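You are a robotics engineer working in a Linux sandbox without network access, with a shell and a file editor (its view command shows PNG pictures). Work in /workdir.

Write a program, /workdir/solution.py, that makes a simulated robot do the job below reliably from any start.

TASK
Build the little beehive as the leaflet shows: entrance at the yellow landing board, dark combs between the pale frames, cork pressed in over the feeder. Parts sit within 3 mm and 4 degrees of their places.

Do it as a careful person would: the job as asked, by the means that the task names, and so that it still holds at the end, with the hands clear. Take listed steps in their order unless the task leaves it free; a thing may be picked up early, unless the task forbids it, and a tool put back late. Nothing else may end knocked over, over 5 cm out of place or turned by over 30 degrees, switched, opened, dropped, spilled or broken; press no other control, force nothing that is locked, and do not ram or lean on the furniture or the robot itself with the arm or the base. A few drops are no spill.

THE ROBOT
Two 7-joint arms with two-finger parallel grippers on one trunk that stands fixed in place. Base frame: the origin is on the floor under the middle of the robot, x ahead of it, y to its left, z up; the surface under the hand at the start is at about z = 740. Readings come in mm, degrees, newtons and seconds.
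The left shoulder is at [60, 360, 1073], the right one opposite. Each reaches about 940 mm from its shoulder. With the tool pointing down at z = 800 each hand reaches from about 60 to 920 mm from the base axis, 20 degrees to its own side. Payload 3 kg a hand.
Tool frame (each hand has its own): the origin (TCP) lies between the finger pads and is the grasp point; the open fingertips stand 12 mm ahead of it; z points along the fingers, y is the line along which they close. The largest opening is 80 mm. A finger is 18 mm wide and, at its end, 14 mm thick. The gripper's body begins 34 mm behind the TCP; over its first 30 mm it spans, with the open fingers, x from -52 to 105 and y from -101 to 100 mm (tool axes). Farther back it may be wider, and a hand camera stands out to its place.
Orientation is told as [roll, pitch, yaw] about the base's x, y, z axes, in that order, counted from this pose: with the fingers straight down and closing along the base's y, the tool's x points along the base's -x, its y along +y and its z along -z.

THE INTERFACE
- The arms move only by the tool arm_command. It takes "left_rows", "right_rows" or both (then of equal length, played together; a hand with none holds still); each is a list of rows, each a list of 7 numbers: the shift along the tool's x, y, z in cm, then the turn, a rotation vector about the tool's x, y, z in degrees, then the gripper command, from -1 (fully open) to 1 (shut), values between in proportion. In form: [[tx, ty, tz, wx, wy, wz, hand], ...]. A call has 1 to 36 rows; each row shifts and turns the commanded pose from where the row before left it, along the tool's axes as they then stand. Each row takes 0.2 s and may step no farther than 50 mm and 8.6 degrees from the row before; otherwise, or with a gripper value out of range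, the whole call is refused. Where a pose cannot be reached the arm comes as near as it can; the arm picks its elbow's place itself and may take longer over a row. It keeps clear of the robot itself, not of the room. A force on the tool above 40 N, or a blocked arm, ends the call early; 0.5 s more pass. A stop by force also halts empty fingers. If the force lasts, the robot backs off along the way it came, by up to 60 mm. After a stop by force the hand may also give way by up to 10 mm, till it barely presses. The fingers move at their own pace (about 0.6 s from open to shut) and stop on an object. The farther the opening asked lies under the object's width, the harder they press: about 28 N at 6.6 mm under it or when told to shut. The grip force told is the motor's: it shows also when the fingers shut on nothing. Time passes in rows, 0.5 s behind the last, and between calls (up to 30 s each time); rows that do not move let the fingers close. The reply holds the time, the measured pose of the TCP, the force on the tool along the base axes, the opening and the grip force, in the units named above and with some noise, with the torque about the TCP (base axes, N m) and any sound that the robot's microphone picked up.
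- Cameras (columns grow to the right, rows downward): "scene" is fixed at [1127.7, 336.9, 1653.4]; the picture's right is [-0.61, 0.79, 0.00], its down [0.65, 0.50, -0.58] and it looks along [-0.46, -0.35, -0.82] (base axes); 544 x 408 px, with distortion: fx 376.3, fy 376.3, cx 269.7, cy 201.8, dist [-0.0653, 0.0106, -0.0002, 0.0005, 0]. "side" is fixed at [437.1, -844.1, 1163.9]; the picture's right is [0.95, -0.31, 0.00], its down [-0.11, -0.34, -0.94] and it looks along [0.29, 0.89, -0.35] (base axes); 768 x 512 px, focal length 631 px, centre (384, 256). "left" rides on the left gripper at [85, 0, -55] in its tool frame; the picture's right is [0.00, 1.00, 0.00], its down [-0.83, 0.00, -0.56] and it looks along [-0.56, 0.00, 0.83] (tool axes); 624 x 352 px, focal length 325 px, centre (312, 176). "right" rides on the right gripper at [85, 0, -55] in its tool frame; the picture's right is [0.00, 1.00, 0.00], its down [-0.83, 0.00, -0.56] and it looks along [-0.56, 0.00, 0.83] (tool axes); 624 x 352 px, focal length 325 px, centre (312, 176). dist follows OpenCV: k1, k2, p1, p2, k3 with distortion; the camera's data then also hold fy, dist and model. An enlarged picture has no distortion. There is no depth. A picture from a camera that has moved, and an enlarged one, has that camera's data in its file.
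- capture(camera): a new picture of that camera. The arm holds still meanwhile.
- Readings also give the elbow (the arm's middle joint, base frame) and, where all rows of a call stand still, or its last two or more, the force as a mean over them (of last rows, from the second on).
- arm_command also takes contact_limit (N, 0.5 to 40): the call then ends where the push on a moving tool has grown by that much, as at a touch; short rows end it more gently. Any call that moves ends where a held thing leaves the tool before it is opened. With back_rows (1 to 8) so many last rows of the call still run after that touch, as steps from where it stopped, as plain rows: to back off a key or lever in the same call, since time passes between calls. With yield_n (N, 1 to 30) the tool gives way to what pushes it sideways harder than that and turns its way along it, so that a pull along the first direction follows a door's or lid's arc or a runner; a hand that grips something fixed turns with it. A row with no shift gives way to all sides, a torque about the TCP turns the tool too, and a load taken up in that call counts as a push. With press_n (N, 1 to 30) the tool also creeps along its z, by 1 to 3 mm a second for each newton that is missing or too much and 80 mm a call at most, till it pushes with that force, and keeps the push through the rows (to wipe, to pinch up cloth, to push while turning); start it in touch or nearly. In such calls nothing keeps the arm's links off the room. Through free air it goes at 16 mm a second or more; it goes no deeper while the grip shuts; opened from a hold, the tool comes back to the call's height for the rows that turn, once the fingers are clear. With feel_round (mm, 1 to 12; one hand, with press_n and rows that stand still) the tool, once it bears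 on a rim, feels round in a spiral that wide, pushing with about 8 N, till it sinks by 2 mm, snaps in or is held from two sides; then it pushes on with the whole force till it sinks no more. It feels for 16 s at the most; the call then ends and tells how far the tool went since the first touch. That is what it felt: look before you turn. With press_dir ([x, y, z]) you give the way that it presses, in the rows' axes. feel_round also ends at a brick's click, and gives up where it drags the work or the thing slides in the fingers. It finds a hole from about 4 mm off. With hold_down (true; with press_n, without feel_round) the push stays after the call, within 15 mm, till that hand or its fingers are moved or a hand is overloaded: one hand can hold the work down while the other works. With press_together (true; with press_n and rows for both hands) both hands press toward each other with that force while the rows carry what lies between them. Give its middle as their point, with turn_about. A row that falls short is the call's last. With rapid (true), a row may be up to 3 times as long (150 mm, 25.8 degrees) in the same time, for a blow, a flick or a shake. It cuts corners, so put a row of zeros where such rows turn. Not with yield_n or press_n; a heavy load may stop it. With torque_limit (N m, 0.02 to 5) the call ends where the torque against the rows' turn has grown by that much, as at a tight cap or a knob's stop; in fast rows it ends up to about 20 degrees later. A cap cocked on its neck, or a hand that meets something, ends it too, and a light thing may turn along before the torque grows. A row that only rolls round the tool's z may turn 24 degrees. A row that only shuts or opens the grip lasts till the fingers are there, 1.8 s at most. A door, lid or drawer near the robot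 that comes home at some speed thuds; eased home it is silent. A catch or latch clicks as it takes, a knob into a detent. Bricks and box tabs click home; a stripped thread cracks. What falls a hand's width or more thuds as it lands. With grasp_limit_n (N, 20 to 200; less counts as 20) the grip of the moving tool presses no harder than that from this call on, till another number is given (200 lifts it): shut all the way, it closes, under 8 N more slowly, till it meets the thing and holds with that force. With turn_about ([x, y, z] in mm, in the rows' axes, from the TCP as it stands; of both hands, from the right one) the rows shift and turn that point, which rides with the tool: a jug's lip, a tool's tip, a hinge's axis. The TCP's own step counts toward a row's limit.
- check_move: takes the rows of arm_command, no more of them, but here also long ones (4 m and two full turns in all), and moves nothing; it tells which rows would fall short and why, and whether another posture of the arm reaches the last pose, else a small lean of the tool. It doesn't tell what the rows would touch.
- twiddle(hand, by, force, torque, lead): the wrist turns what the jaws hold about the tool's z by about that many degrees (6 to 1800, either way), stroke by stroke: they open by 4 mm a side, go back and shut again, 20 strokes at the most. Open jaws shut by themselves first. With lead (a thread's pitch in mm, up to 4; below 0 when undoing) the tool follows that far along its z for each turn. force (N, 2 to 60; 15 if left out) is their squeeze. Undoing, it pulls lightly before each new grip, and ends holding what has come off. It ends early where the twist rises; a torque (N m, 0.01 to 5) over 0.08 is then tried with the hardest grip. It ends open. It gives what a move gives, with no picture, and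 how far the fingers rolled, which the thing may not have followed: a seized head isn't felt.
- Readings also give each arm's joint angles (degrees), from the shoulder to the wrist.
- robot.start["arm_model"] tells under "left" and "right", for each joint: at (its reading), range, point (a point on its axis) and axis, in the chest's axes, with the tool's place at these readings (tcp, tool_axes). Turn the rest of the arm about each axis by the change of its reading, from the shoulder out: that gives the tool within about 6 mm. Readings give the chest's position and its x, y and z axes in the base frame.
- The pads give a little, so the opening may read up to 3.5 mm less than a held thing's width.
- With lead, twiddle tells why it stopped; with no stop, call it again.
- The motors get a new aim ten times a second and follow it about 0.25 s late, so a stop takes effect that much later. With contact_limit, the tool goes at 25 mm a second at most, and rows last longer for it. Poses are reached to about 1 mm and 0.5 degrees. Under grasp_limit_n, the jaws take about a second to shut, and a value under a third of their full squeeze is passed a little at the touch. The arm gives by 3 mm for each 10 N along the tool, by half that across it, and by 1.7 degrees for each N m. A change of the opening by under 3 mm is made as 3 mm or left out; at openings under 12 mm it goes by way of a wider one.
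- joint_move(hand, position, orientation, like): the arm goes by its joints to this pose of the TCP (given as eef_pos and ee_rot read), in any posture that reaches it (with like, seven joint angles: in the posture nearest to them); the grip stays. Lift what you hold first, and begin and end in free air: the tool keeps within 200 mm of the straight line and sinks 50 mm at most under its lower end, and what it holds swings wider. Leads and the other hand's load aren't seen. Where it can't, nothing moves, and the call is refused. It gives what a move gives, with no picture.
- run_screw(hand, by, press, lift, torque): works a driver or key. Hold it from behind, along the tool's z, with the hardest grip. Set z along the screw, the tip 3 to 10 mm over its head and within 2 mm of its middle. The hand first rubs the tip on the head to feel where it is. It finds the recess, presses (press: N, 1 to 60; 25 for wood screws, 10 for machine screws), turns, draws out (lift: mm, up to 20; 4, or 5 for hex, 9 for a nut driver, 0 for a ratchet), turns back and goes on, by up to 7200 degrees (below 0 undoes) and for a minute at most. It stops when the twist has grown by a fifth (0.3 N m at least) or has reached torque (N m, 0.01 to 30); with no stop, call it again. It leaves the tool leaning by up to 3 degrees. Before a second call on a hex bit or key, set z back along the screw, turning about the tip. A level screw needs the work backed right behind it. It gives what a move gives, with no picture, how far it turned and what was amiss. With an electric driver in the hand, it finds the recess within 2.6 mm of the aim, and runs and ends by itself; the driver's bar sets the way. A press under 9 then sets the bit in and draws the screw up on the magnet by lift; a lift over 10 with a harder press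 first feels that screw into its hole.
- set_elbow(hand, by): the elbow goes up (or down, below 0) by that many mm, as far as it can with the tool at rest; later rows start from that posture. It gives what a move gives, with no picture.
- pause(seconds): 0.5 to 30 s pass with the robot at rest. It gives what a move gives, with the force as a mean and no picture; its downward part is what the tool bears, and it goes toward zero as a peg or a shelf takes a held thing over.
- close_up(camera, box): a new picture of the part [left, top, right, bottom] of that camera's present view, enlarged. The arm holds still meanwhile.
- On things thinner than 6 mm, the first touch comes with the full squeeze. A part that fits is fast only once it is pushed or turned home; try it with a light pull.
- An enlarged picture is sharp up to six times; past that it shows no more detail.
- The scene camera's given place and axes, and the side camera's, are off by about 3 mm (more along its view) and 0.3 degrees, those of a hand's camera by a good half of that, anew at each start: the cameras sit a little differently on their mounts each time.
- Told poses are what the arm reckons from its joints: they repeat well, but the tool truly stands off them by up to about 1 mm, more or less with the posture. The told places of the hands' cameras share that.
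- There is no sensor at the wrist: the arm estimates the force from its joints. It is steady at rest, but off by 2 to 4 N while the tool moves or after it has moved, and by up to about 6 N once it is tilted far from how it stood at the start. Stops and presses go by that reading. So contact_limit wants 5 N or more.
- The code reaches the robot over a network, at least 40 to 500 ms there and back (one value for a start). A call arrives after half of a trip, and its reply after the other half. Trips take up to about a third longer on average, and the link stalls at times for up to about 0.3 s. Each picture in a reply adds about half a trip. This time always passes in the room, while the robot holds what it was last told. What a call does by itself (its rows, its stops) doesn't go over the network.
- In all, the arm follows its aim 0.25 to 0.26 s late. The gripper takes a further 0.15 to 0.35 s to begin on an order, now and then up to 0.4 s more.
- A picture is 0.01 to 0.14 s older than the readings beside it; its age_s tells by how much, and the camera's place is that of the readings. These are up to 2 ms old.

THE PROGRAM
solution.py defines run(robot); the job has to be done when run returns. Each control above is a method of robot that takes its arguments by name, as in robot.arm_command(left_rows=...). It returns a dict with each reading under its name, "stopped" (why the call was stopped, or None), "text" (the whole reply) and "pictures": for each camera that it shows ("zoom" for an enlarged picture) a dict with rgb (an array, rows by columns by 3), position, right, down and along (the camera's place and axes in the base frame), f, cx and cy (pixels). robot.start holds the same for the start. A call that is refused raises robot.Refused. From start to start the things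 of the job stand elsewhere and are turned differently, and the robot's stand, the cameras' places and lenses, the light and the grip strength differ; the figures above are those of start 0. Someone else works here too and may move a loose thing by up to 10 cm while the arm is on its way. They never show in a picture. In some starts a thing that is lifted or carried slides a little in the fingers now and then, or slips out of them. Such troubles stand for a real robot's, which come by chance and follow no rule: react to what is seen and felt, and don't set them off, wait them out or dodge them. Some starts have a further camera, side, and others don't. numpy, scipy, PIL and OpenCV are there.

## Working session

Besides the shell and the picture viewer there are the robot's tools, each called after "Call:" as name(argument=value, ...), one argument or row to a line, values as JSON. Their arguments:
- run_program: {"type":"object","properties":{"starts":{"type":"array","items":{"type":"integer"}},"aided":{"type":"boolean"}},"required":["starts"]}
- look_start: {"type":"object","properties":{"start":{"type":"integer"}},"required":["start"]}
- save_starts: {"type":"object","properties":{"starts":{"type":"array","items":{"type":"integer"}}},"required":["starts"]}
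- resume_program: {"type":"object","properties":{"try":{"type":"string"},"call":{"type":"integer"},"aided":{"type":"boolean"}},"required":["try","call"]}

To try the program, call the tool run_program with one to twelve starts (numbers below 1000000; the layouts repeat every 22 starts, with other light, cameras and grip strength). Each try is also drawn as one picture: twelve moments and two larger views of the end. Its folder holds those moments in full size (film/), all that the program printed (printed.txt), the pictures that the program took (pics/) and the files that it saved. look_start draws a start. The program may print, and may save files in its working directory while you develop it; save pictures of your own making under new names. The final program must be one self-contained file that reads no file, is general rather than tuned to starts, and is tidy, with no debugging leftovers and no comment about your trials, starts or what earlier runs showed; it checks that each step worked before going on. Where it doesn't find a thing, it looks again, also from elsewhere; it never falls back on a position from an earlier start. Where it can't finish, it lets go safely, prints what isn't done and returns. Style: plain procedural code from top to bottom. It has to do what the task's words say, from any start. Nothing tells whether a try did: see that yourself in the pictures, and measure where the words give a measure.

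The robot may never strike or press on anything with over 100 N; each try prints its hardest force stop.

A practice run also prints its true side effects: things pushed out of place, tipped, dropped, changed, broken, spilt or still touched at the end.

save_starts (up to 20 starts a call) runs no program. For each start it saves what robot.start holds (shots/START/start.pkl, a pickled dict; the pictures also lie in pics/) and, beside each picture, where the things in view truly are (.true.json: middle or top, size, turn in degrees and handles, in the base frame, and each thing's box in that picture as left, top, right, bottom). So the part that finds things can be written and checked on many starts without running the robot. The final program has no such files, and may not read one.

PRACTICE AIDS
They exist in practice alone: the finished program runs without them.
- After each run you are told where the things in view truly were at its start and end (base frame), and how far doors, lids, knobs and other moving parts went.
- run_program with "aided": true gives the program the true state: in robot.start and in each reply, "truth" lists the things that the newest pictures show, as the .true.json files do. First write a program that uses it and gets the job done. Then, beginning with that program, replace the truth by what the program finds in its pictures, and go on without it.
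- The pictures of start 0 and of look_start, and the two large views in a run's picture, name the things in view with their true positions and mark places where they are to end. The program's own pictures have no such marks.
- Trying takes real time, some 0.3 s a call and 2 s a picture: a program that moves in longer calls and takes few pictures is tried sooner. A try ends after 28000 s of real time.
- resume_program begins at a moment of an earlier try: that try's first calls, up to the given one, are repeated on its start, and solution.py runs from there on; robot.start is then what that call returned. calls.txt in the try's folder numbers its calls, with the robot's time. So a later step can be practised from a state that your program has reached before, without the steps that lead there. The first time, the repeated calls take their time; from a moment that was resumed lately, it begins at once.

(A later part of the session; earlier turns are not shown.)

```bash
cd /workdir && cat src/1_head.py src/2_shapes.py
```

```text
"""Builds the little beehive: walls, frames, inner cover, cork and roof, in the leaflet's order.

Parts are found by matching their edges and colours in the hand cameras' pictures. The hive
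floor is first drawn near enough for an upright hand to reach all of it.
Lengths are in mm and angles in degrees; poses are 4 x 4 matrices in the base frame.
"""
import cv2
import numpy as np
from numpy.linalg import inv, norm
from scipy.spatial.transform import Rotation

TABLE = 740.0
TABLE_X, TABLE_Y = (530.0, 1280.0), (-700.0, 700.0)


# ---------------------------------------------------------------- poses

def pose(place=(0, 0, 0), roll=0.0, pitch=0.0, yaw=0.0):
    T = np.eye(4)
    T[:3, :3] = Rotation.from_euler("xyz", [roll, pitch, yaw], degrees=True).as_matrix()
    T[:3, 3] = place
    return T


def shift(x=0.0, y=0.0, z=0.0):
    return pose((x, y, z))


def shifts(steps):
    return twist(np.concatenate([steps, np.zeros_like(steps)], -1))


def turns(rotations):
    return twist(np.concatenate([np.zeros_like(rotations), rotations], -1))


def twist(step):
    """The pose(s) given by a shift and a rotation vector."""
    step = np.asarray(step, float)
    T = np.tile(np.eye(4), step.shape[:-1] + (1, 1))
    T[..., :3, :3] = Rotation.from_rotvec(step[..., 3:].reshape(-1, 3), degrees=True).as_matrix().reshape(*T.shape[:-2], 3, 3)
    T[..., :3, 3] = step[..., :3]
    return T


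def untwist(T):
    return np.r_[T[:3, 3], Rotation.from_matrix(T[:3, :3]).as_rotvec(degrees=True)]


def apart(A, B):
    """The distance and the angle between two poses."""
    step = untwist(inv(A) @ B)
    return norm(step[:3]), norm(step[3:])


def apply(T, points):
    return np.asarray(points, float) @ np.swapaxes(T[..., :3, :3], -1, -2) + (
        T[..., None, :3, 3] if T.ndim > 2 else T[:3, 3])


def heading(T):
    """How far a pose is turned about the vertical."""
    return np.degrees(np.arctan2(T[..., 1, 0] - T[..., 0, 1], T[..., 0, 0] + T[..., 1, 1]))


def angle_of(cosine):
    return np.degrees(np.arccos(np.clip(cosine, -1, 1)))


def wrap(angle, middle=0.0):
    return (angle - middle + 180) % 360 - 180 + middle


def grid(*axes):
    return np.stack(np.meshgrid(*axes, indexing="ij"), -1).reshape(-1, len(axes)).astype(float)


# ---------------------------------------------------------------- the parts' shapes

WOOD = (125, 105, 82)       # the table's red, green and blue; the parts' colours are given for the same light
BLUE, YELLOW, GREEN, ORANGE = (114, 154, 170), (210, 174, 66), (94, 118, 93), (183, 132, 77)
PALE, WHITE, TAN, CORK = (225, 195, 141), (244, 241, 230), (168, 148, 107), (191, 149, 96)
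BROWN, LEMON, SHADED_BLUE, BEECH = (123, 82, 57), (238, 210, 97), (83, 114, 128), (185, 140, 85)
WAX, HONEY, GREY, STRAW = (190, 160, 68), (128, 82, 44), (70, 70, 67), (211, 178, 87)
LIGHTS = np.array([(1.08, 1.08, 1.1), (0.83, 0.81, 0.79), (0.64, 0.6, 0.57), (0.47, 0.43, 0.39)])     # from bright to shaded


def prism(outline, low, high, axis=2):
    """An outline drawn out along an axis: its edges (top, bottom, sides) and bounding planes."""
    rings = np.zeros((2, len(outline), 3))
    rings[:, :, [k for k in range(3) if k != axis]] = outline
    rings[:, :, axis] = [[low], [high]]
    after = np.roll(rings, -1, axis=1)
    way = np.eye(3)[axis]
    normals = np.cross(after[0] - rings[0], way)
    normals /= norm(normals, axis=1, keepdims=True)
    normals *= np.sign(((rings[0] - rings[0].mean(0)) * normals).sum(1))[:, None]
    planes = np.r_[np.c_[normals, (normals * rings[0]).sum(1)], [[*way, high], [*-way, -low]]]
    return {"top": np.stack([rings[1], after[1]], 1), "bottom": np.stack([rings[0], after[0]], 1),
            "sides": np.stack([rings[0], rings[1]], 1), "planes": planes}


def box(x, y, z):
    return prism([(x[0], y[0]), (x[1], y[0]), (x[1], y[1]), (x[0], y[1])], min(z), max(z))


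def both(half):
    return -half, half


def ring(radius, x=0.0, sides=20):
    angles = np.arange(sides) * 2 * np.pi / sides
    return np.c_[x + radius * np.cos(angles), radius * np.sin(angles)]


def all_edges(pieces):
    return [piece[kind] for piece in pieces for kind in ("top", "bottom", "sides")]


def spots(colour, xs, ys, zs):
    return [(point, colour) for point in grid(xs, ys, zs)]


def painted(colour, *solids):
    return [{**solid, "colour": colour} for solid in solids]


def shape(edges, solids, coloured):
    """Points along the edges with their directions, the convex solids, and spots of known colour that show from above."""
    points, ways = [], []
    for a, b in np.concatenate(edges):
        count = max(1, round(0.8 * norm(b - a) ** 0.72))
        points += [a + (b - a) * (k + 0.5) / count for k in range(count)]
        ways += [(b - a) / norm(b - a)] * count
    corners = [solid["sides"].reshape(-1, 3) for solid in solids]
    return {"points": np.array(points), "ways": np.array(ways), "corners": corners,
            "solids": [solid["planes"] for solid in solids], "paints": np.array([solid["colour"] for solid in solids]),
            "bounds": np.array([np.concatenate(corners).min(0), np.concatenate(corners).max(0)]),
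            "spots": np.array([spot for spot, _ in coloured]), "colours": np.array([colour for _, colour in coloured])}


def floor_shape():
    """Origin under the middle of the box, x away from the landing board."""
    solids = painted(ORANGE, box(both(107), both(77), (9.5, 19))) + painted(YELLOW, box((-145, -107), both(45), (10.5, 18.5)))
    edges = all_edges(solids)
    post = np.array([(0, 0), (24, 0), (24, 5.9), (18, 5.9), (18, 16.1), (24, 16.1),
                     (24, 24), (16.1, 24), (16.1, 18), (5.9, 18), (5.9, 24), (0, 24)])
    cores = np.array([[(0, 18), (0, 18)], [(0, 24), (0, 5.9)], [(0, 5.9), (0, 24)], [(16.1, 24), (16.1, 24)]])
    for sx, sy in grid((-1, 1), (-1, 1)):
        outline = prism(((107, 77) - post) * (sx, sy), 19, 125)
        edges += [outline["top"], outline["sides"]]
        solids += painted(ORANGE, *(box(sx * (107 - x), sy * (77 - y), (0, 125)) for x, y in cores))
    return shape(edges, solids, spots(YELLOW, [-126], [0, -32, 32], [18.5])
                 + spots(ORANGE, [-98, 98], [-68, 68], [125]) + spots(ORANGE, [-70, 0, 70], [-50, 50], [19]))


def long_wall_shape():
    """Origin in the middle of the top edge, as for all walls and frames; the rail is on the +y side."""
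    solids = painted(BLUE, box(both(88.5), both(4.5), (-105, 0))) + painted(TAN, box(both(81.6), (4.5, 11.5), (-31, -19)))
    for k in range(6):
        a, b = max(-81.6, (k - 3) * 32 + 8.7), min(81.6, (k - 2) * 32 - 8.7)
        solids += painted(TAN, prism([(a, -19), (b, -19), (b, -12), (b - 3, -9), (a + 3, -9), (a, -12)], 4.5, 11.5, 1))
    return shape(all_edges(solids), solids, spots(BLUE, [0, -82, -55, -28, 28, 55, 82], [0], [0])
                 + spots(TAN, [-48, -16, 16, 48], [8.5], [-9]) + spots(SHADED_BLUE, [-64, -22, 22, 64], [-4.5], [-22]))


def entrance_wall_shape():
    outline = [(-58.5, 0), (58.5, 0), (58.5, -105), (22, -105), (22, -96), (-22, -96), (-22, -105), (-58.5, -105)]
    solids = painted(YELLOW, box(both(58.5), both(4.5), (-96, 0)), *(box((22 * s, 58.5 * s), both(4.5), (-105, -96)) for s in (-1, 1)))
    return shape(all_edges([prism(outline, -4.5, 4.5, 1)]), solids, spots(YELLOW, [0, -53, -35, -18, 18, 35, 53], [0], [0]))


def vent_wall_shape():
    wall = painted(BLUE, box(both(58.5), both(4.5), (-105, 0)))
    grille = [prism([(-x, -46 - z), (x, -46 - z), (x, z - 46), (-x, z - 46)], -4.55, 4.55, 1) for x, z in ((30, 18), (27, 15))]
    return shape(all_edges(wall) + [piece[face] for piece in grille for face in ("top", "bottom")],
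                 wall + painted(GREY, grille[0]), spots(BLUE, [0, -53, -35, -18, 18, 35, 53], [0], [0]))


def frame_shape(label, filling, half_depth):
    bars = painted(PALE, box(both(60.5), both(8), (-10, 0)), box((44, 50), both(7.8), (-89, -10)),
                   box((-50, -44), both(7.8), (-89, -10)), box(both(44), both(7.8), (-89, -83)))
    mark = painted(label, box(both(20), both(6), (-1, 0.05)))
    return shape(all_edges(bars) + [mark[0]["top"]], bars + mark + painted(filling, box(both(44), both(half_depth), (-83, -10))),
                 spots(label, [0, -14, -7, 7, 14], [0], [0]) + spots(PALE, [-54, -40, -27, 27, 40, 54], [0], [0]))


def feeder_shape():
    solids = painted(WHITE, box((20, 60.5), both(8), (-10, 0)), box((-60.5, -20), both(8), (-10, 0)),
                     box(both(49.5), both(12), (-89, -10)),
                     box(both(24), (8, 11.6), (-10, 0)), box(both(24), (-11.6, -8), (-10, 0)))
    return shape(all_edges(solids), solids, spots(WHITE, [40, 54, 27, -27, -40, -54], [0], [0]))


def cover_shape():
    """Origin under the middle, x toward the hole."""
    plate, plug, hole = box(both(107), both(77), (6, 12)), box(both(82), both(60), (0, 6)), prism(ring(9.5, 64), -0.05, 12.05)
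    neck, knob, crown = prism(ring(9), 12, 21), prism(ring(13), 21, 32), prism(ring(11), 32, 34)
    return shape(all_edges([plate]) + [knob["top"], knob["bottom"], hole["top"]],
                 painted(PALE, plate, plug) + painted(BROWN, neck, knob, crown) + painted(GREY, hole),
                 spots(BROWN, [0], [0], [34]) + spots(PALE, [-98, -35, 35, 98], [-68, 68], [12]) + spots(PALE, [-64], [0, -4, 4], [12]))


def cork_shape():
    head, shaft = prism(ring(15), 12.3, 24), prism(ring(9), 0, 12.3)
    return shape([head["top"], head["bottom"], shaft["bottom"]], painted(CORK, head, shaft), spots(CORK, [0, -8, 8], [0, -8, 8], [25]))


def roof_shape():
    """Origin under the middle, level with the skirt's lower edge, x along the ridge."""
    solids = painted(ORANGE, box(both(123.5), both(8), (63, 81)),
                     prism([(-86.2, 0), (86.2, 0), (86.2, 35.5), (0, 61), (-86.2, 35.5)], -116.4, 116.4, 0))
    solids += painted(GREEN, *(prism([(0, 64.8), (s * 95, 36.9), (s * 95, 33), (0, 61)], -124, 124, 0) for s in (-1, 1)))
    return shape(all_edges(solids), solids, spots(ORANGE, [0, -112, 112], [0], [81]) + spots(GREEN, [-112, 0, 112], [-84, 84], [40]))


def stand_shape(width, length):
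    solids = painted(BEECH, box(both(width / 2), both(length / 2), (0, 27)))
    return shape(all_edges(solids), solids, [])


def table_shape():
    """In the base frame."""
    solids = (painted(STRAW, box(TABLE_X, TABLE_Y, (TABLE - 30, TABLE - 0.1)))
              + painted(WOOD, box(np.add(TABLE_X, (35, -35)), np.add(TABLE_Y, (35, -35)), (TABLE - 1, TABLE))))
    return shape(all_edges(solids), solids, [])


SHAPES = {"floor": floor_shape(), "long wall": long_wall_shape(), "entrance wall": entrance_wall_shape(),
          "vent wall": vent_wall_shape(), "feeder": feeder_shape(), "comb": frame_shape(BROWN, HONEY, 6),
          "pale frame": frame_shape(LEMON, WAX, 2), "cover": cover_shape(), "cork": cork_shape(),
          "roof": roof_shape(), "wall stand": stand_shape(110, 200), "frame stand": stand_shape(80, 244), "table": table_shape()}
STANDS = ["wall stand", "frame stand"]

# How high over the table each part's origin is while the part waits (walls and frames in their stands).
WAITING = {"floor": 0, "cover": 0, "cork": 0, "roof": 0, "long wall": 115, "entrance wall": 115,
           "vent wall": 115, "feeder": 99, "comb": 99, "pale frame": 99}


def kind(name):
    return name.rstrip("12 ")


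def shape_of(name):
    return SHAPES[kind(name)]


def hidden(points, eye, solids):
    """Which of the points lie in or behind one of the solids, seen from the eye."""
    covered = np.zeros(len(points), bool)
    for planes in solids:
        out_point = points @ planes[:, :3].T - planes[:, 3] + 0.15
        out_eye = planes[:, :3] @ eye - planes[:, 3] + 0.15
        cut = out_point / np.where(out_point == out_eye, 1e-9, out_point - out_eye)
        enter = np.where(out_point > 0, np.where(out_eye > 0, 2, cut), 0).max(1)
        leave = np.where((out_point <= 0) & (out_eye > 0), cut, 1).min(1)
        covered |= enter < leave
    return covered


def first_hits(starts, ways, solids):
    """For rays: how far each goes till it meets one of the solids, which that is, and its normal there."""
    lengths, which, normals = np.full(len(ways), np.inf), np.zeros(len(ways), int), np.zeros((len(ways), 3))
    for k, planes in enumerate(solids):
        closing = -ways @ planes[:, :3].T
        cuts = (starts @ planes[:, :3].T - planes[:, 3]) / np.where(closing == 0, 1e-9, closing)
        entries = np.where(closing >= 0, cuts, -np.inf)
        enter, leave = entries.max(1), np.where(closing < 0, cuts, np.inf).min(1)
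        hit = (0 < enter) & (enter < np.minimum(leave, lengths))
        lengths[hit], which[hit], normals[hit] = enter[hit], k, planes[entries[hit].argmax(1), :3]
    return lengths, which, normals


def skin_of(model, dice, count=240):
    """Evenly spread points of a part's surface, their normals, and the solids that they lie on."""
    aims, ways = dice.uniform(*model["bounds"], (9000, 3)), Rotation.random(9000, dice).apply((1, 0, 0))
    lengths, which, normals = first_hits(aims - 400 * ways, ways, model["solids"])
    hit = lengths < np.inf
    points = aims[hit] + (lengths[hit, None] - 400) * ways[hit]
    traits = np.c_[points, 0.1 * np.ptp(model["bounds"], axis=0).max() * normals[hit]]
    chosen, distances = [], np.full(len(points), np.inf)
    for _ in range(count):
        chosen.append(distances.argmax())
        distances = np.minimum(distances, norm(traits - traits[chosen[-1]], axis=1))
    return points[chosen], normals[hit][chosen], which[hit][chosen]


def hand_solids(opening):
    """Fingers, gripper and wrist, in the tool's axes."""
    half = opening / 2 + 0.5
    fingers = [box(both(x), (s * half, s * (half + y)), z) for s in (-1, 1)
               for x, y, z in ((10, 14.5, (-9, 13)), (12, 28, (-36, -9)))]
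    return [solid["planes"] for solid in fingers + [box(both(32), both(103), (-115, -34)), box(both(48), both(48), (-340, -115))]]


CAMERA_SOLIDS = [box((68, 106), both(18), (-88, -50))["planes"], box((30, 80), both(8), (-112, -66))["planes"]]
```

```bash
cd /workdir && cat src/4_motion.py
```

```text
# ---------------------------------------------------------------- moving

class Setback(Exception):
    """A step did not work out, and may be begun anew."""


class GiveUp(Exception):
    """The job cannot be finished."""


DOWN = np.diag([-1.0, 1.0, -1.0, 1.0])      # the tool with its fingers straight down
CAMERA = pose((85, 0, -55), pitch=-34) @ pose(yaw=90)       # a hand's camera, in the tool's axes
PICTURE, FOCAL = np.array([624, 352]), 325
SIGN = {"left": 1, "right": -1}
OTHER = {"left": "right", "right": "left"}
CLEAR_Z = TABLE + 240                       # at this height the tool, and what it carries, passes over everything
LONGEST = 716.0                             # the arm from shoulder to wrist, stretched as far as is sound
EASY = np.array([0, 0, 0, 100, 0, 73, -45])         # the middle of each joint's useful range
SPAN = np.array([164, 99, 164, 68, 164, 106, 164])  # and how far that goes to either side


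def shoulder(side):
    return np.array([60.0, 360.0 * SIGN[side], 1073.0])


def stretch(side, T):
    """How far the wrist is from the shoulder with the tool at T."""
    fingers = T[..., :3, 2]
    way = T[..., :3, 3] - 207 * fingers - shoulder(side)
    along = (way * fingers).sum(-1)
    return np.hypot(along, norm(way - along[..., None] * fingers, axis=-1) - 88)


def drawn_in(side, T, limit=LONGEST - 4):
    """T, drawn toward the shoulder as far as is needed to reach it."""
    way = (shoulder(side) - T[:3, 3]) * (1, 1, 0)
    for back in range(0, 400, 2):
        nearer = shift(*way / norm(way) * back) @ T
        if stretch(side, nearer) <= limit:
            break
    return nearer


def direction(way):
    return np.degrees(np.arctan2(way[..., 1], way[..., 0]))


def bearing(side, T):
    return direction(T[..., :3, 3] - shoulder(side))


def wrist_turn(side, T):
    """How far the last joint stands from the middle of its range, about, with the tool at T."""
    return wrap(heading(T @ DOWN) - bearing(side, T) + 45 * SIGN[side])


def lean(T):
    return angle_of(-T[..., 2, 2])


def sideways(T):
    return lean(T) > 56


def arm_of(start, side):
    """The arm's joint axes and tool in the base frame, at the given readings."""
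    model, chest, tool = start["arm_model"][side], np.eye(4), np.eye(4)
    chest[:3, :3], chest[:3, 3] = np.transpose(start["chest axes"]), start["chest position"]
    tool[:3, :3], tool[:3, 3] = Rotation.from_matrix(np.transpose(model["tool_axes"])).as_matrix(), model["tcp"]
    axes = model["axis"] @ chest[:3, :3].T
    return {"readings": np.array(model["at"]), "points": apply(chest, model["point"]),
            "axes": axes / norm(axes, axis=1, keepdims=True), "tool": chest @ tool}


def arm_at(side, joints):
    """For rows of joint angles: the tool's pose, a point of each joint and its axis."""
    arm, T, points, axes = hands[side]["arm"], np.tile(np.eye(4), (len(joints), 1, 1)), [], []
    for point, axis, angles in zip(arm["points"], arm["axes"], (joints - arm["readings"]).T):
        points.append(T[:, :3, :3] @ point + T[:, :3, 3])
        axes.append(T[:, :3, :3] @ axis)
        T = T @ shift(*point) @ turns(angles[:, None] * axis) @ shift(*-point)
    return T @ arm["tool"], np.stack(points, 1), np.stack(axes, 1)


def solve(side, poses, joints):
    """Joint angles for tool poses, found from the given ones, and how awkward they are: endlessly if out of range."""
    for ease in 3 * 0.8 ** np.arange(30):
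        T, points, axes = arm_at(side, joints)
        spin = Rotation.from_matrix(poses[:, :3, :3] @ np.swapaxes(T[:, :3, :3], 1, 2)).as_rotvec(degrees=True)
        miss = np.c_[(poses - T)[:, :3, 3], 5 * spin]
        slopes = np.concatenate([np.radians(np.cross(axes, T[:, None, :3, 3] - points)), 5 * axes], 2)
        pull = ease * (np.array([1, 2, 4, 1, 1, 1, 0.5]) / 100 + 0.3 * ((joints - EASY) / SPAN) ** 12)
        step = np.linalg.solve(slopes @ np.swapaxes(slopes, 1, 2) + (pull + 0.1 * ease)[:, None] * np.eye(7),
                               slopes @ miss[..., None] - (pull * (joints - EASY))[..., None])[..., 0]
        joints = wrap(joints + step / np.maximum(1, abs(step).max(1, keepdims=True) / 30), EASY)
    strain = abs(joints - EASY) / SPAN
    sound = (norm(miss, axis=1) < 1.5) & (strain.max(1) < 0.96) & (height_over(relief([], 50), points[:, 4]) > 70)
    return joints, np.where(sound, 120 * (strain ** 8).sum(1) + strain[:, [2, 4]] @ (30, 15), np.inf)


def postures(side, poses):
    """The easiest joint angles for each tool pose, and how awkward they are."""
    seeds = np.array([(0, 10, 0, 110, twisted, 70, -45) for twisted in (0, -120, 120)], float)
    joints, costs = solve(side, poses.repeat(3, 0), np.tile(seeds, (len(poses), 1)))
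    best = 3 * np.arange(len(poses)) + costs.reshape(-1, 3).argmin(1)
    return joints[best], costs[best]


def effort(side, poses):
    """How awkward tool poses are for the arm: more so near those that have failed."""
    cost = postures(side, poses)[1] + 0.4 * lean(poses) if len(poses) else np.zeros(0)
    for failed in hands[side]["failed"]:
        angle = angle_of(((poses[:, :3, :3] * failed[:3, :3]).sum((1, 2)) - 1) / 2)
        cost += 150 * np.exp(-(norm(poses[:, :3, 3] - failed[:3, 3], axis=1) / 50) ** 2 - (angle / 35) ** 2)
    return cost


def note(reply):
    """Takes over the readings of a reply."""
    for side, hand in hands.items():
        if side + "_eef_pos" in reply:
            hand["tool"] = pose(reply[side + "_eef_pos"], *reply[side + "_ee_rot"]) @ DOWN
            hand["opening"] = reply[side + "_gripper_width"]
            hand["force"] = np.array(reply[side + "_contact_force"])
            hand["joints"] = np.array(reply[side + "_joint angles"])
            hand["heard"] = reply.get("heard", "")
            if hand["holds"]:
                places[hand["holds"]] = hand["tool"] @ hand["held"]
    return reply


def check_holds():
    for hand in hands.values():
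        if hand["holds"] and hand["opening"] < 4:
            name, hand["holds"] = hand["holds"], None
            astray.add(name)
            raise Setback(f"the {name} slipped out of the fingers")


def rows_along(side, path):
    """The argument that takes a hand through the poses, one a row."""
    steps = [untwist(inv(A) @ B) for A, B in zip([hands[side]["aim"], *path], path)]
    return {side + "_rows": [[*map(float, step[:3] / 10), *map(float, step[3:]), hands[side]["grip"]] for step in steps]}


def follow(robot, side, path, **options):
    """Runs the tool through the poses. Tells whether it went through without a stop."""
    hand = hands[side]
    for first in range(0, len(path), 36):
        piece = path[first:first + 36]
        reply = note(robot.arm_command(**rows_along(side, piece), **options))
        hand["aim"] = piece[-1]
        distance, angle = apart(hand["aim"], hand["tool"])
        trace("follow", side, reply, len(piece))
        short = reply["stopped"] or angle > 2.5 or (distance > 6 and norm(hand["force"]) < 8)
        if short:
            hand["aim"] = hand["tool"]
        check_holds()
        if short:
            return False
    return True


def line(A, B, step=40.0, turn=7.5):
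    """Poses from A to B, at most step and turn apart, with a gentle start and end."""
    distance, angle = apart(A, B)
    count = max(distance / step, angle / turn, 1e-6)
    shares = np.ones(int(np.ceil(count)))
    if count > 1.5 and step > 12:
        shares = np.r_[0.3, 0.7, shares[1:], 0.7, 0.3]
    spin = untwist(inv(A) @ B)[3:]
    return [shift(*(B - A)[:3, 3] * s) @ A @ twist(np.r_[0, 0, 0, spin * s]) for s in np.cumsum(shares) / shares.sum()]


def move(robot, side, *stops, step=40.0, rest=1, **options):
    """Moves in straight lines through the stops and rests at the last. Tells whether it got there."""
    path = [hands[side]["aim"]]
    for T in stops:
        path += line(path[-1], T, step)
    return follow(robot, side, path[1:] + path[-1:] * rest, **options)


def raised(T, height):
    return shift(z=max(0.0, height - T[2, 3])) @ T


def swing(side, A, B):
    """Poses from A to B that turn the hand the way round that the wrist allows."""
    turn = wrist_turn(side, B) + bearing(side, B) - wrist_turn(side, A) - bearing(side, A)
    unturned = B.copy()
    unturned[:3, :3] = pose(yaw=-turn)[:3, :3] @ B[:3, :3]
    distance, tilt = apart(A, unturned)
    count = int(np.ceil(max(distance / 42, (abs(turn) + tilt) / 8, 1e-6)))
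    shares = np.r_[0.3, 0.7, np.ones(count - 1), 0.7, 0.3] if count > 1 else np.ones(1)
    spin, path = untwist(inv(A) @ unturned)[3:], []
    for s in np.cumsum(shares) / shares.sum():
        T = pose(yaw=turn * s) @ A @ twist(np.r_[0, 0, 0, spin * s])
        T[:3, 3] = A[:3, 3] + (B - A)[:3, 3] * s
        path.append(T)
    return path


def high_over(side, T):
    """A pose in free air over T, where the arm may change its posture."""
    if sideways(T):
        return drawn_in(side, raised(shift(max(0, 620 - T[0, 3])) @ T, CLEAR_Z + 70), LONGEST - 15)
    return drawn_in(side, raised(T, CLEAR_Z + 110), LONGEST - 15)


def rise(robot, side, height=CLEAR_Z, **options):
    start = hands[side]["aim"]
    if sideways(start):
        return move(robot, side, raised(start, TABLE + 150), high_over(side, start), **options)
    return move(robot, side, drawn_in(side, raised(start, height), LONGEST), **options)


def change_posture(robot, side, goal):
    """Takes a hand high over the goal, with the arm in the posture that suits the goal best."""
    hand, T = hands[side], high_over(side, goal)
    joints = solve(side, T[None], postures(side, goal[None])[0])[0][0]
    rise(robot, side, CLEAR_Z + 110, rest=0)
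    turn = Rotation.from_matrix((T @ DOWN)[:3, :3]).as_euler("xyz", degrees=True)
    try:
        reply = note(robot.joint_move(hand=side, position=T[:3, 3].tolist(), orientation=turn.tolist(), like=joints.tolist()))
        there = not reply["stopped"]
        hand["aim"] = T if there else hand["tool"]
        trace("follow", side, reply, 0)
        check_holds()
    except robot.Refused:
        trace("refused")
        way = arm_at(side, np.linspace(hand["joints"], joints, 3 + int(abs(joints - hand["joints"]).sum() / 8)))[0]
        there = move(robot, side, *(raised(between, CLEAR_Z + 60) for between in way[1:-1]), T)
    trace("joints", hand["joints"], joints)
    if not there:
        raise Setback(f"the {side} arm did not get into its posture")


def straighten(robot, side):
    """Brings an arm that is twisted, or whose tool leans far, into its usual posture."""
    hand = hands[side]
    if lean(hand["aim"]) > 42 or abs(hand["joints"][4]) > 90:
        y = np.clip(hand["aim"][1, 3] * SIGN[side], 200, 500) * SIGN[side]
        change_posture(robot, side, pose((620, y, CLEAR_Z), yaw=-45 * SIGN[side]) @ DOWN)


def travel(robot, side, goal, height=CLEAR_Z):
    """Goes up, over and down to a goal at which the tool leans little."""
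    hand = hands[side]
    straighten(robot, side)
    if abs(hand["joints"][2]) > 45 and not hand["holds"] and apart(hand["aim"], goal)[0] > 150:
        change_posture(robot, side, goal)
    start = hand["aim"]
    if norm((goal - start)[:2, 3]) < 12 and apart(start, goal)[1] < 5:
        path = line(start, goal)
    else:
        up, over = drawn_in(side, raised(start, height), LONGEST), drawn_in(side, raised(goal, height), LONGEST)
        path = line(start, up) + swing(side, up, over) + line(over, goal)
    if not follow(robot, side, path + [goal]):
        raise Setback(f"the {side} arm did not get where it was sent")
    hand["aim"] = hand["aim"] @ twist(0.3 * untwist(inv(hand["aim"]) @ hand["tool"]))


def reach(robot, side, goal, *onward):
    """Goes to a goal at which the tool may lean anyhow, if the arm can also go on from there through the poses given."""
    change_posture(robot, side, goal)
    over = raised(goal, TABLE + 150) if sideways(goal) else drawn_in(side, raised(goal, CLEAR_Z + 30), LONGEST)
    text = robot.check_move(**rows_along(side, [over, goal, *onward]))["text"]
    trace("reach", text)
    if "fall short" in text:
        raise Setback(f"the {side} arm would fall short")
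    if not (move(robot, side, over, rest=0) and move(robot, side, goal, step=20)):
        raise Setback(f"the {side} arm did not get where it was sent")


def stand_back(robot, side):
    rest = pose((470, 520 * SIGN[side], 1130)) @ DOWN
    if apart(rest, hands[side]["aim"])[0] > 30:
        travel(robot, side, rest)


def set_opening(robot, side, width):
    hands[side]["grip"] = float(1 - width / 40)
    return follow(robot, side, [hands[side]["aim"]])


def look(robot, side):
    reply = note(robot.capture(camera=side))
    check_holds()
    return view_of(reply["pictures"][side], side)


def look_closely(robot, side, points):
    """An enlarged picture that holds the points."""
    seen = apply(inv(hands[side]["tool"] @ CAMERA), points)
    at = PICTURE / 2 + FOCAL * seen[:, :2] / np.maximum(seen[:, 2:], 1)
    half = PICTURE / 2 * np.clip(((np.ptp(at, axis=0) + 20) / PICTURE).max(), 0.25, 1)
    centre = np.clip((at.min(0) + at.max(0)) / 2, half, PICTURE - half)
    frame = [int(round(edge)) for edge in (*centre - half, *centre + half)]
    return view_of(note(robot.close_up(camera=side, box=frame))["pictures"]["zoom"], side)


def viewpoint(side, target, distance, yaw, slant=25.0):
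    """The tool pose from which the camera has the target in full view, slant degrees from straight down."""
    T = pose(target, pitch=25 - slant, yaw=yaw) @ DOWN
    return drawn_in(side, T @ shift(-85 + 0.42 * distance, 0, 55 - 0.91 * distance), LONGEST - 15)


def gap(points, ignore=()):
    """For each point, how far it is at least from the table's parts."""
    least = np.full(points.shape[:-1], 1000.0)
    for name, place in places.items():
        if name not in ignore:
            local = apply(inv(place), points.reshape(-1, 3))
            for planes in shape_of(name)["solids"]:
                least = np.minimum(least, (local @ planes[:, :3].T - planes[:, 3]).max(1).reshape(least.shape))
    return least


def hand_points(opening):
    """Points on the fingers, the gripper's body, the camera and the wrist, in the tool's axes."""
    half = opening / 2
    return np.r_[grid([-9, 0, 9], [-half - 14, -half, half, half + 14], [12, 1, -10]), grid(both(11), both(half + 24), [-22]),
                 grid(np.linspace(-36, 36, 6), np.linspace(-104, 104, 15), [-31]),
                 grid(both(36), np.linspace(-104, 104, 9), [-64, -100]),
                 grid(np.linspace(-54, 108, 12), [-26, 0, 26], [-42, -90]),
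                 grid(np.linspace(-70, 70, 5), np.linspace(-70, 70, 5), [-140, -190])]
```

```bash
cd /workdir && cat src/5_find.py src/6_take.py
```

```text
# ---------------------------------------------------------------- finding the parts

LONG_WALLS = ["long wall 1", "long wall 2"]
WALLS = LONG_WALLS + ["entrance wall", "vent wall"]
FRAMES = ["feeder", "comb 1", "comb 2", "pale frame 1", "pale frame 2"]
SURE = 0.5      # share of matched edges at which a part counts as seen
waited = {}     # part -> where it stood when it was last taken


def doubt_of(name):
    return IN_STAND if WAITING[kind(name)] else ON_TABLE


def middle(name):
    return apply(places[name], shape_of(name)["bounds"].mean(0))


def level(name):
    """Sets a waiting part's noted pose upright, at its waiting height."""
    places[name] = pose((*places[name][:2, 3], TABLE + WAITING[kind(name)]), yaw=heading(places[name]))


def find(name, views, near=None, least=SURE):
    """Searches pictures for a waiting part and notes its place."""
    T, merit = search(name, views, doubt_of(name), near)
    trace("find", name, T, merit)
    if merit > least:
        places[name] = T
    return merit > least


def survey(robot, side, names):
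    """Looks over the hand's side of the table, from one place after another, till it has found the parts."""
    missing = list(names)
    for x, y, yaw in ((690, 190, 0), (720, 50, -20), (700, 350, -80), (700, 100, -100), (700, 480, 0), (820, 250, -40), (640, 200, 60)):
        views = []
        for aside in both(60):
            travel(robot, side, viewpoint(side, (x, (y + aside) * SIGN[side], TABLE + 70), 470, yaw * SIGN[side], 21))
            views.append(look(robot, side))
        missing = [name for name in missing if not find(name, views)]
        if not missing:
            return
    raise GiveUp("not found: " + ", ".join(missing))


def note_stand(stand, names):
    """The stand lies under the row of parts that it holds."""
    centre = np.mean([places[name][:2, 3] for name in names], axis=0)
    places[stand] = pose((*centre, TABLE), yaw=heading(places[names[0]]))


def confirm(name, view):
    """Fits a waiting part near its noted place. Tells whether it is there."""
    level(name)
    nudges = grid(np.arange(-24, 24.1, 1.5), np.arange(-8, 8.1), [0], [0], [0], np.arange(-4, 4.1))
    T, _ = track(name, places[name], [view], doubt_of(name), places[name] @ twist(nudges))
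    T, merit = either_way(name, T, [view], doubt_of(name))
    trace("confirm", name, T, merit, places[name])
    if merit > SURE:
        places[name] = T
    return merit > SURE


def look_for(robot, side, name):
    """Looks from several sides for a waiting part that has left its noted place."""
    for yaw in (0, -90, 50):
        travel(robot, side, viewpoint(side, (*middle(name)[:2], TABLE + 60), 420, yaw * SIGN[side], 15))
        if find(name, [look(robot, side)], places[name], 0.65):
            return
    astray.add(name)
    raise Setback(f"the {name} does not stand near its place")


def see_again(robot, side, name):
    """Checks that a waiting part is where it was; if not, finds it anew. Tells whether it was there."""
    view, was = look(robot, side), places[name]
    if confirm(name, view):
        return apart(was, places[name])[0] < 8
    if not find(name, [view], was):
        look_for(robot, side, name)
    return False


def calibrate(robot, side, name, yaws):
    """Finds how the camera sits on the hand, from views of one part from several sides."""
    for _ in range(3):
        views = []
        for k, yaw in enumerate(yaws):
            travel(robot, side, viewpoint(side, middle(name), (300, 350)[k % 2], yaw * SIGN[side], (22, 36)[k % 2]))
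            views.append(look(robot, side))
        if not confirm(name, views[-1]) and not find(name, views, places[name]):
            survey(robot, side, [name])
            continue
        level(name)
        T, = fit_together(views, [(name, places[name], ON_TABLE, places[name])], (10, 8, 6, 4, 3, 2, 2, 1.5),
                          {side: MOUNT_DOUBT})
        shares = [edge_share(name, T, [view]) for view in views]
        trace("calibrate", side, name, T, views[0]["offset"], shares)
        if min(shares) > SURE:
            places[name] = T
            hands[side].update(mount=views[0]["offset"], calibrated=True)
            return
    raise GiveUp(f"there is no steady view of the {name}")


def move_hive(T):
    places["floor"] = T
    for name, seat in built.items():
        places[name] = T @ seat


def in_hive(name):
    return inv(places["floor"]) @ places[name]


def see_hive(view):
    """Measures where the hive stands. Tells whether it is near its noted place."""
    level("floor")
    nudges = grid(np.arange(-15, 16, 1.0), np.arange(-15, 16, 1.0), [0], [0], [0], np.arange(-6, 7, 1))
    T, share = track("floor", places["floor"], [view], HIVE, places["floor"] @ twist(nudges))
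    trace("hive", view["side"], T, share)
    move_hive(T if share > SURE else places["floor"])
    return share > SURE


def find_hive(view):
    """Searches widely for a hive that has been moved. Tells whether it was found."""
    was = places["floor"]
    turned = [best_match("floor", [view], was, was @ twist(grid(*[np.arange(-120, 121, 3)] * 2, [0], [0], [0], [yaw])))
              for yaw in range(-30, 31, 2)]
    move_hive(best_match("floor", [view], was, np.array(turned)))
    found = see_hive(view)
    if not found:
        move_hive(was)
    return found


def off_seat(name, seat):
    """How far the part's farthest corner is from its place."""
    corners = grid(*shape_of(name)["bounds"].T) * ((0, 0, 1) if name == "cork" else 1)
    if name in WALLS + FRAMES:
        corners = corners[corners[:, 2] == corners[:, 2].max()]
    return norm(apply(in_hive(name), corners) - apply(seat, corners), axis=1).max()


def nearer_hand(side, point):
    """The hand that suits a point of the table: the given one, unless the point lies on the other's side."""
    return OTHER[side] if point[1] * SIGN[side] < -60 and hands[OTHER[side]]["calibrated"] else side


def forget_missing(name, views):
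    """Gives up the noted places of the waiting parts near a fallen one that the pictures do not show there."""
    for other in [other for other in [*WALLS, *FRAMES, "cork"] if other != name and other not in [*built, *astray]]:
        near = norm(middle(other) - middle(name)) < 130
        if near and fit(other, places[other], views, doubt_of(other), (4, 3, 2, 1.5))[1] < 0.45:
            trace("forget", other)
            waited[other], places[other] = places[other], shift(z=-TABLE) @ places[other]
            astray.add(other)


def locate(robot, side, name, seats=()):
    """Finds a part wherever and however it lies, first near its noted place. Gives the hand that suits it.

    What may be the part is looked at again, enlarged and from other sides.
    """
    guesses = [places[name], waited.get(name, places[name]), *(places["floor"] @ seat for seat in seats[:2])]
    bounds = shape_of(name)["bounds"]
    last = np.clip(middle(name)[:2], (600, -600), (900, 600))
    further = sorted(grid([650, 880], [-500, -170, 170, 500]), key=lambda target: norm(target - last))
    looks, best = [(target, None) for target in [last, *further]], (0.4, None)
    while looks:
        target, corners = looks.pop(0)
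        side = nearer_hand(side, target)
        stand_back(robot, OTHER[side])
        hands[side]["grip"], views = -1.0, []
        for yaw, slant in ((-130, 28), (-50, 14), (35, 36)) if corners is None else ((50, 20), (-30, 40), (-110, 36)):
            travel(robot, side, viewpoint(side, (*target, TABLE + 40), 400, yaw * SIGN[side], slant))
            views.append(look(robot, side) if corners is None else look_closely(robot, side, corners))
        if built and corners is None and norm(target - places["floor"][:2, 3]) < 200:
            see_hive(views[1]) or find_hive(views[1])
        T, merit = search_loose(name, views, target, guesses)
        trace("locate", name, T, merit, views)
        found, better = apply(T, bounds.mean(0))[:2], merit > best[0] + 0.02
        if merit > best[0]:
            best, guesses = (merit, T), [T, *guesses]
        if merit > (0.78 if corners is None else 0.62) and norm(found - target) < 120:
            break
        if better:
            looks.insert(0, (found, apply(T, grid(*(bounds + [[-25], [25]]).T))))
        elif corners is not None:
            forget_missing(name, views)
    if best[0] < SURE:
        raise GiveUp(f"the {name} is not to be found")
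    places[name] = best[1]
    return nearer_hand(side, middle(name))


# ---------------------------------------------------------------- taking a part

# Where the tool holds each kind of part (y, z in the part's axes), and how wide the part is there.
HOLDS = {"long wall": (3.5, -20, 16), "entrance wall": (0, -18, 9), "vent wall": (0, -18, 9), "feeder": (0, 3, 23),
         "comb": (0, 3, 16), "pale frame": (0, 3, 16), "cover": (0, 25.5, 26), "cork": (0, 26, 30), "roof": (0, 78, 16)}
ROUND = ("cover", "cork")
PLAY = 16       # how much wider than the part the fingers open to go round it


def grasps(name):
    """The ways to hold a part: tool poses in its axes."""
    y, z, _ = HOLDS[kind(name)]
    return np.array([pose((0, y, z), yaw=yaw) @ DOWN for yaw in range(0, 360, {"cork": 30, "cover": 90}.get(name, 180))])


def choose_grasp(side, name, goals):
    """The grasp that suits the wrist best, both here and at one of the goals."""
    options = []
    for grasp in grasps(name):
        T = places[name] @ grasp
        room = gap(apply(T, hand_points(HOLDS[kind(name)][2] + PLAY)), [name]).min()
        for goal in goals:
            ends = abs(wrist_turn(side, T)), abs(wrist_turn(side, goal @ grasp))
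            options.append((max(ends) + 0.2 * min(ends) + 30 * max(0, 4 - room), grasp))
    return min(options, key=lambda option: option[0])[1]


def close_on(robot, side, name, grasp, width):
    """Shuts the fingers, which are round the part, and eases it up."""
    hand, T = hands[side], hands[side]["aim"]
    if not set_opening(robot, side, 0) or abs(hand["opening"] - width) > 4:
        set_opening(robot, side, width + PLAY)
        move(robot, side, T @ shift(z=-40), step=10)
        raise Setback(f"the fingers missed the {name}")
    hand.update(holds=name, held=inv(grasp), taken=inv(grasp))
    if not move(robot, side, T @ shift(z=-28) if lean(T) < 12 else shift(z=28) @ T, step=8, rest=0):
        let_go(robot, side)
        astray.add(name)
        raise Setback(f"the {name} is stuck")


def take(robot, side, name, goals):
    """Picks a waiting part up, so that it can go to one of the goals."""
    width = HOLDS[kind(name)][2]
    hands[side]["grip"] = 1 - (width + PLAY) / 40
    for _ in range(4):
        grasp = choose_grasp(side, name, goals)
        travel(robot, side, drawn_in(side, raised(places[name] @ grasp, CLEAR_Z)))
        if not see_again(robot, side, name):
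            continue
        above = drawn_in(side, shift(z=50) @ places[name] @ grasp, LONGEST + 2)
        if not (move(robot, side, above) and confirm(name, look(robot, side))):
            continue
        level(name)
        T, waited[name] = places[name] @ grasp, places[name]
        if move(robot, side, shift(z=35) @ T, T, step=8, contact_limit=12):
            close_on(robot, side, name, grasp, width)
            return travel(robot, side, drawn_in(side, raised(T, CLEAR_Z)))
        move(robot, side, above)
    astray.add(name)
    raise Setback(f"there is no way to the {name}")


def let_go(robot, side, wider=12):
    hand = hands[side]
    hand["holds"] = None
    set_opening(robot, side, hand["opening"] + wider)
    move(robot, side, hand["aim"] @ shift(z=-30), step=10, rest=0)


def carry(side, T):
    """The tool pose that brings the held part to T."""
    return T @ inv(hands[side]["held"])


def set_aside(robot, side, name, seats=()):
    """Stands a part on a free spot of the table, well in from its near edge."""
    reach = shape_of(name)["bounds"][1]
    inside = grid(np.linspace(-reach[0], reach[0], 15), np.linspace(-reach[1], reach[1], 11), [8])
    options = []
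    for x, y, yaw in grid(np.arange(580, 790, 20), np.arange(200, 680, 20) * SIGN[side], [0, 90, 180, 270]):
        T = pose((x, y, TABLE), yaw=yaw)
        points = apply(T, inside)
        room = min(gap(points, [name]).min(), (points[:, 0] - TABLE_X[0]).min() + 20,
                   (TABLE_Y[1] - abs(points[:, 1])).min() + 40)
        options.append((min(room, 50) - 0.05 * abs(x - 760) - 0.05 * abs(wrap(yaw - heading(places[name]))), T))
    goal = max(options, key=lambda option: option[0])[1]
    if not hands[side]["holds"]:
        take(robot, side, name, [goal])
    travel(robot, side, carry(side, shift(z=25) @ goal))
    move(robot, side, carry(side, shift(z=-1) @ goal), step=3, contact_limit=6)
    let_go(robot, side)
    level(name)
```

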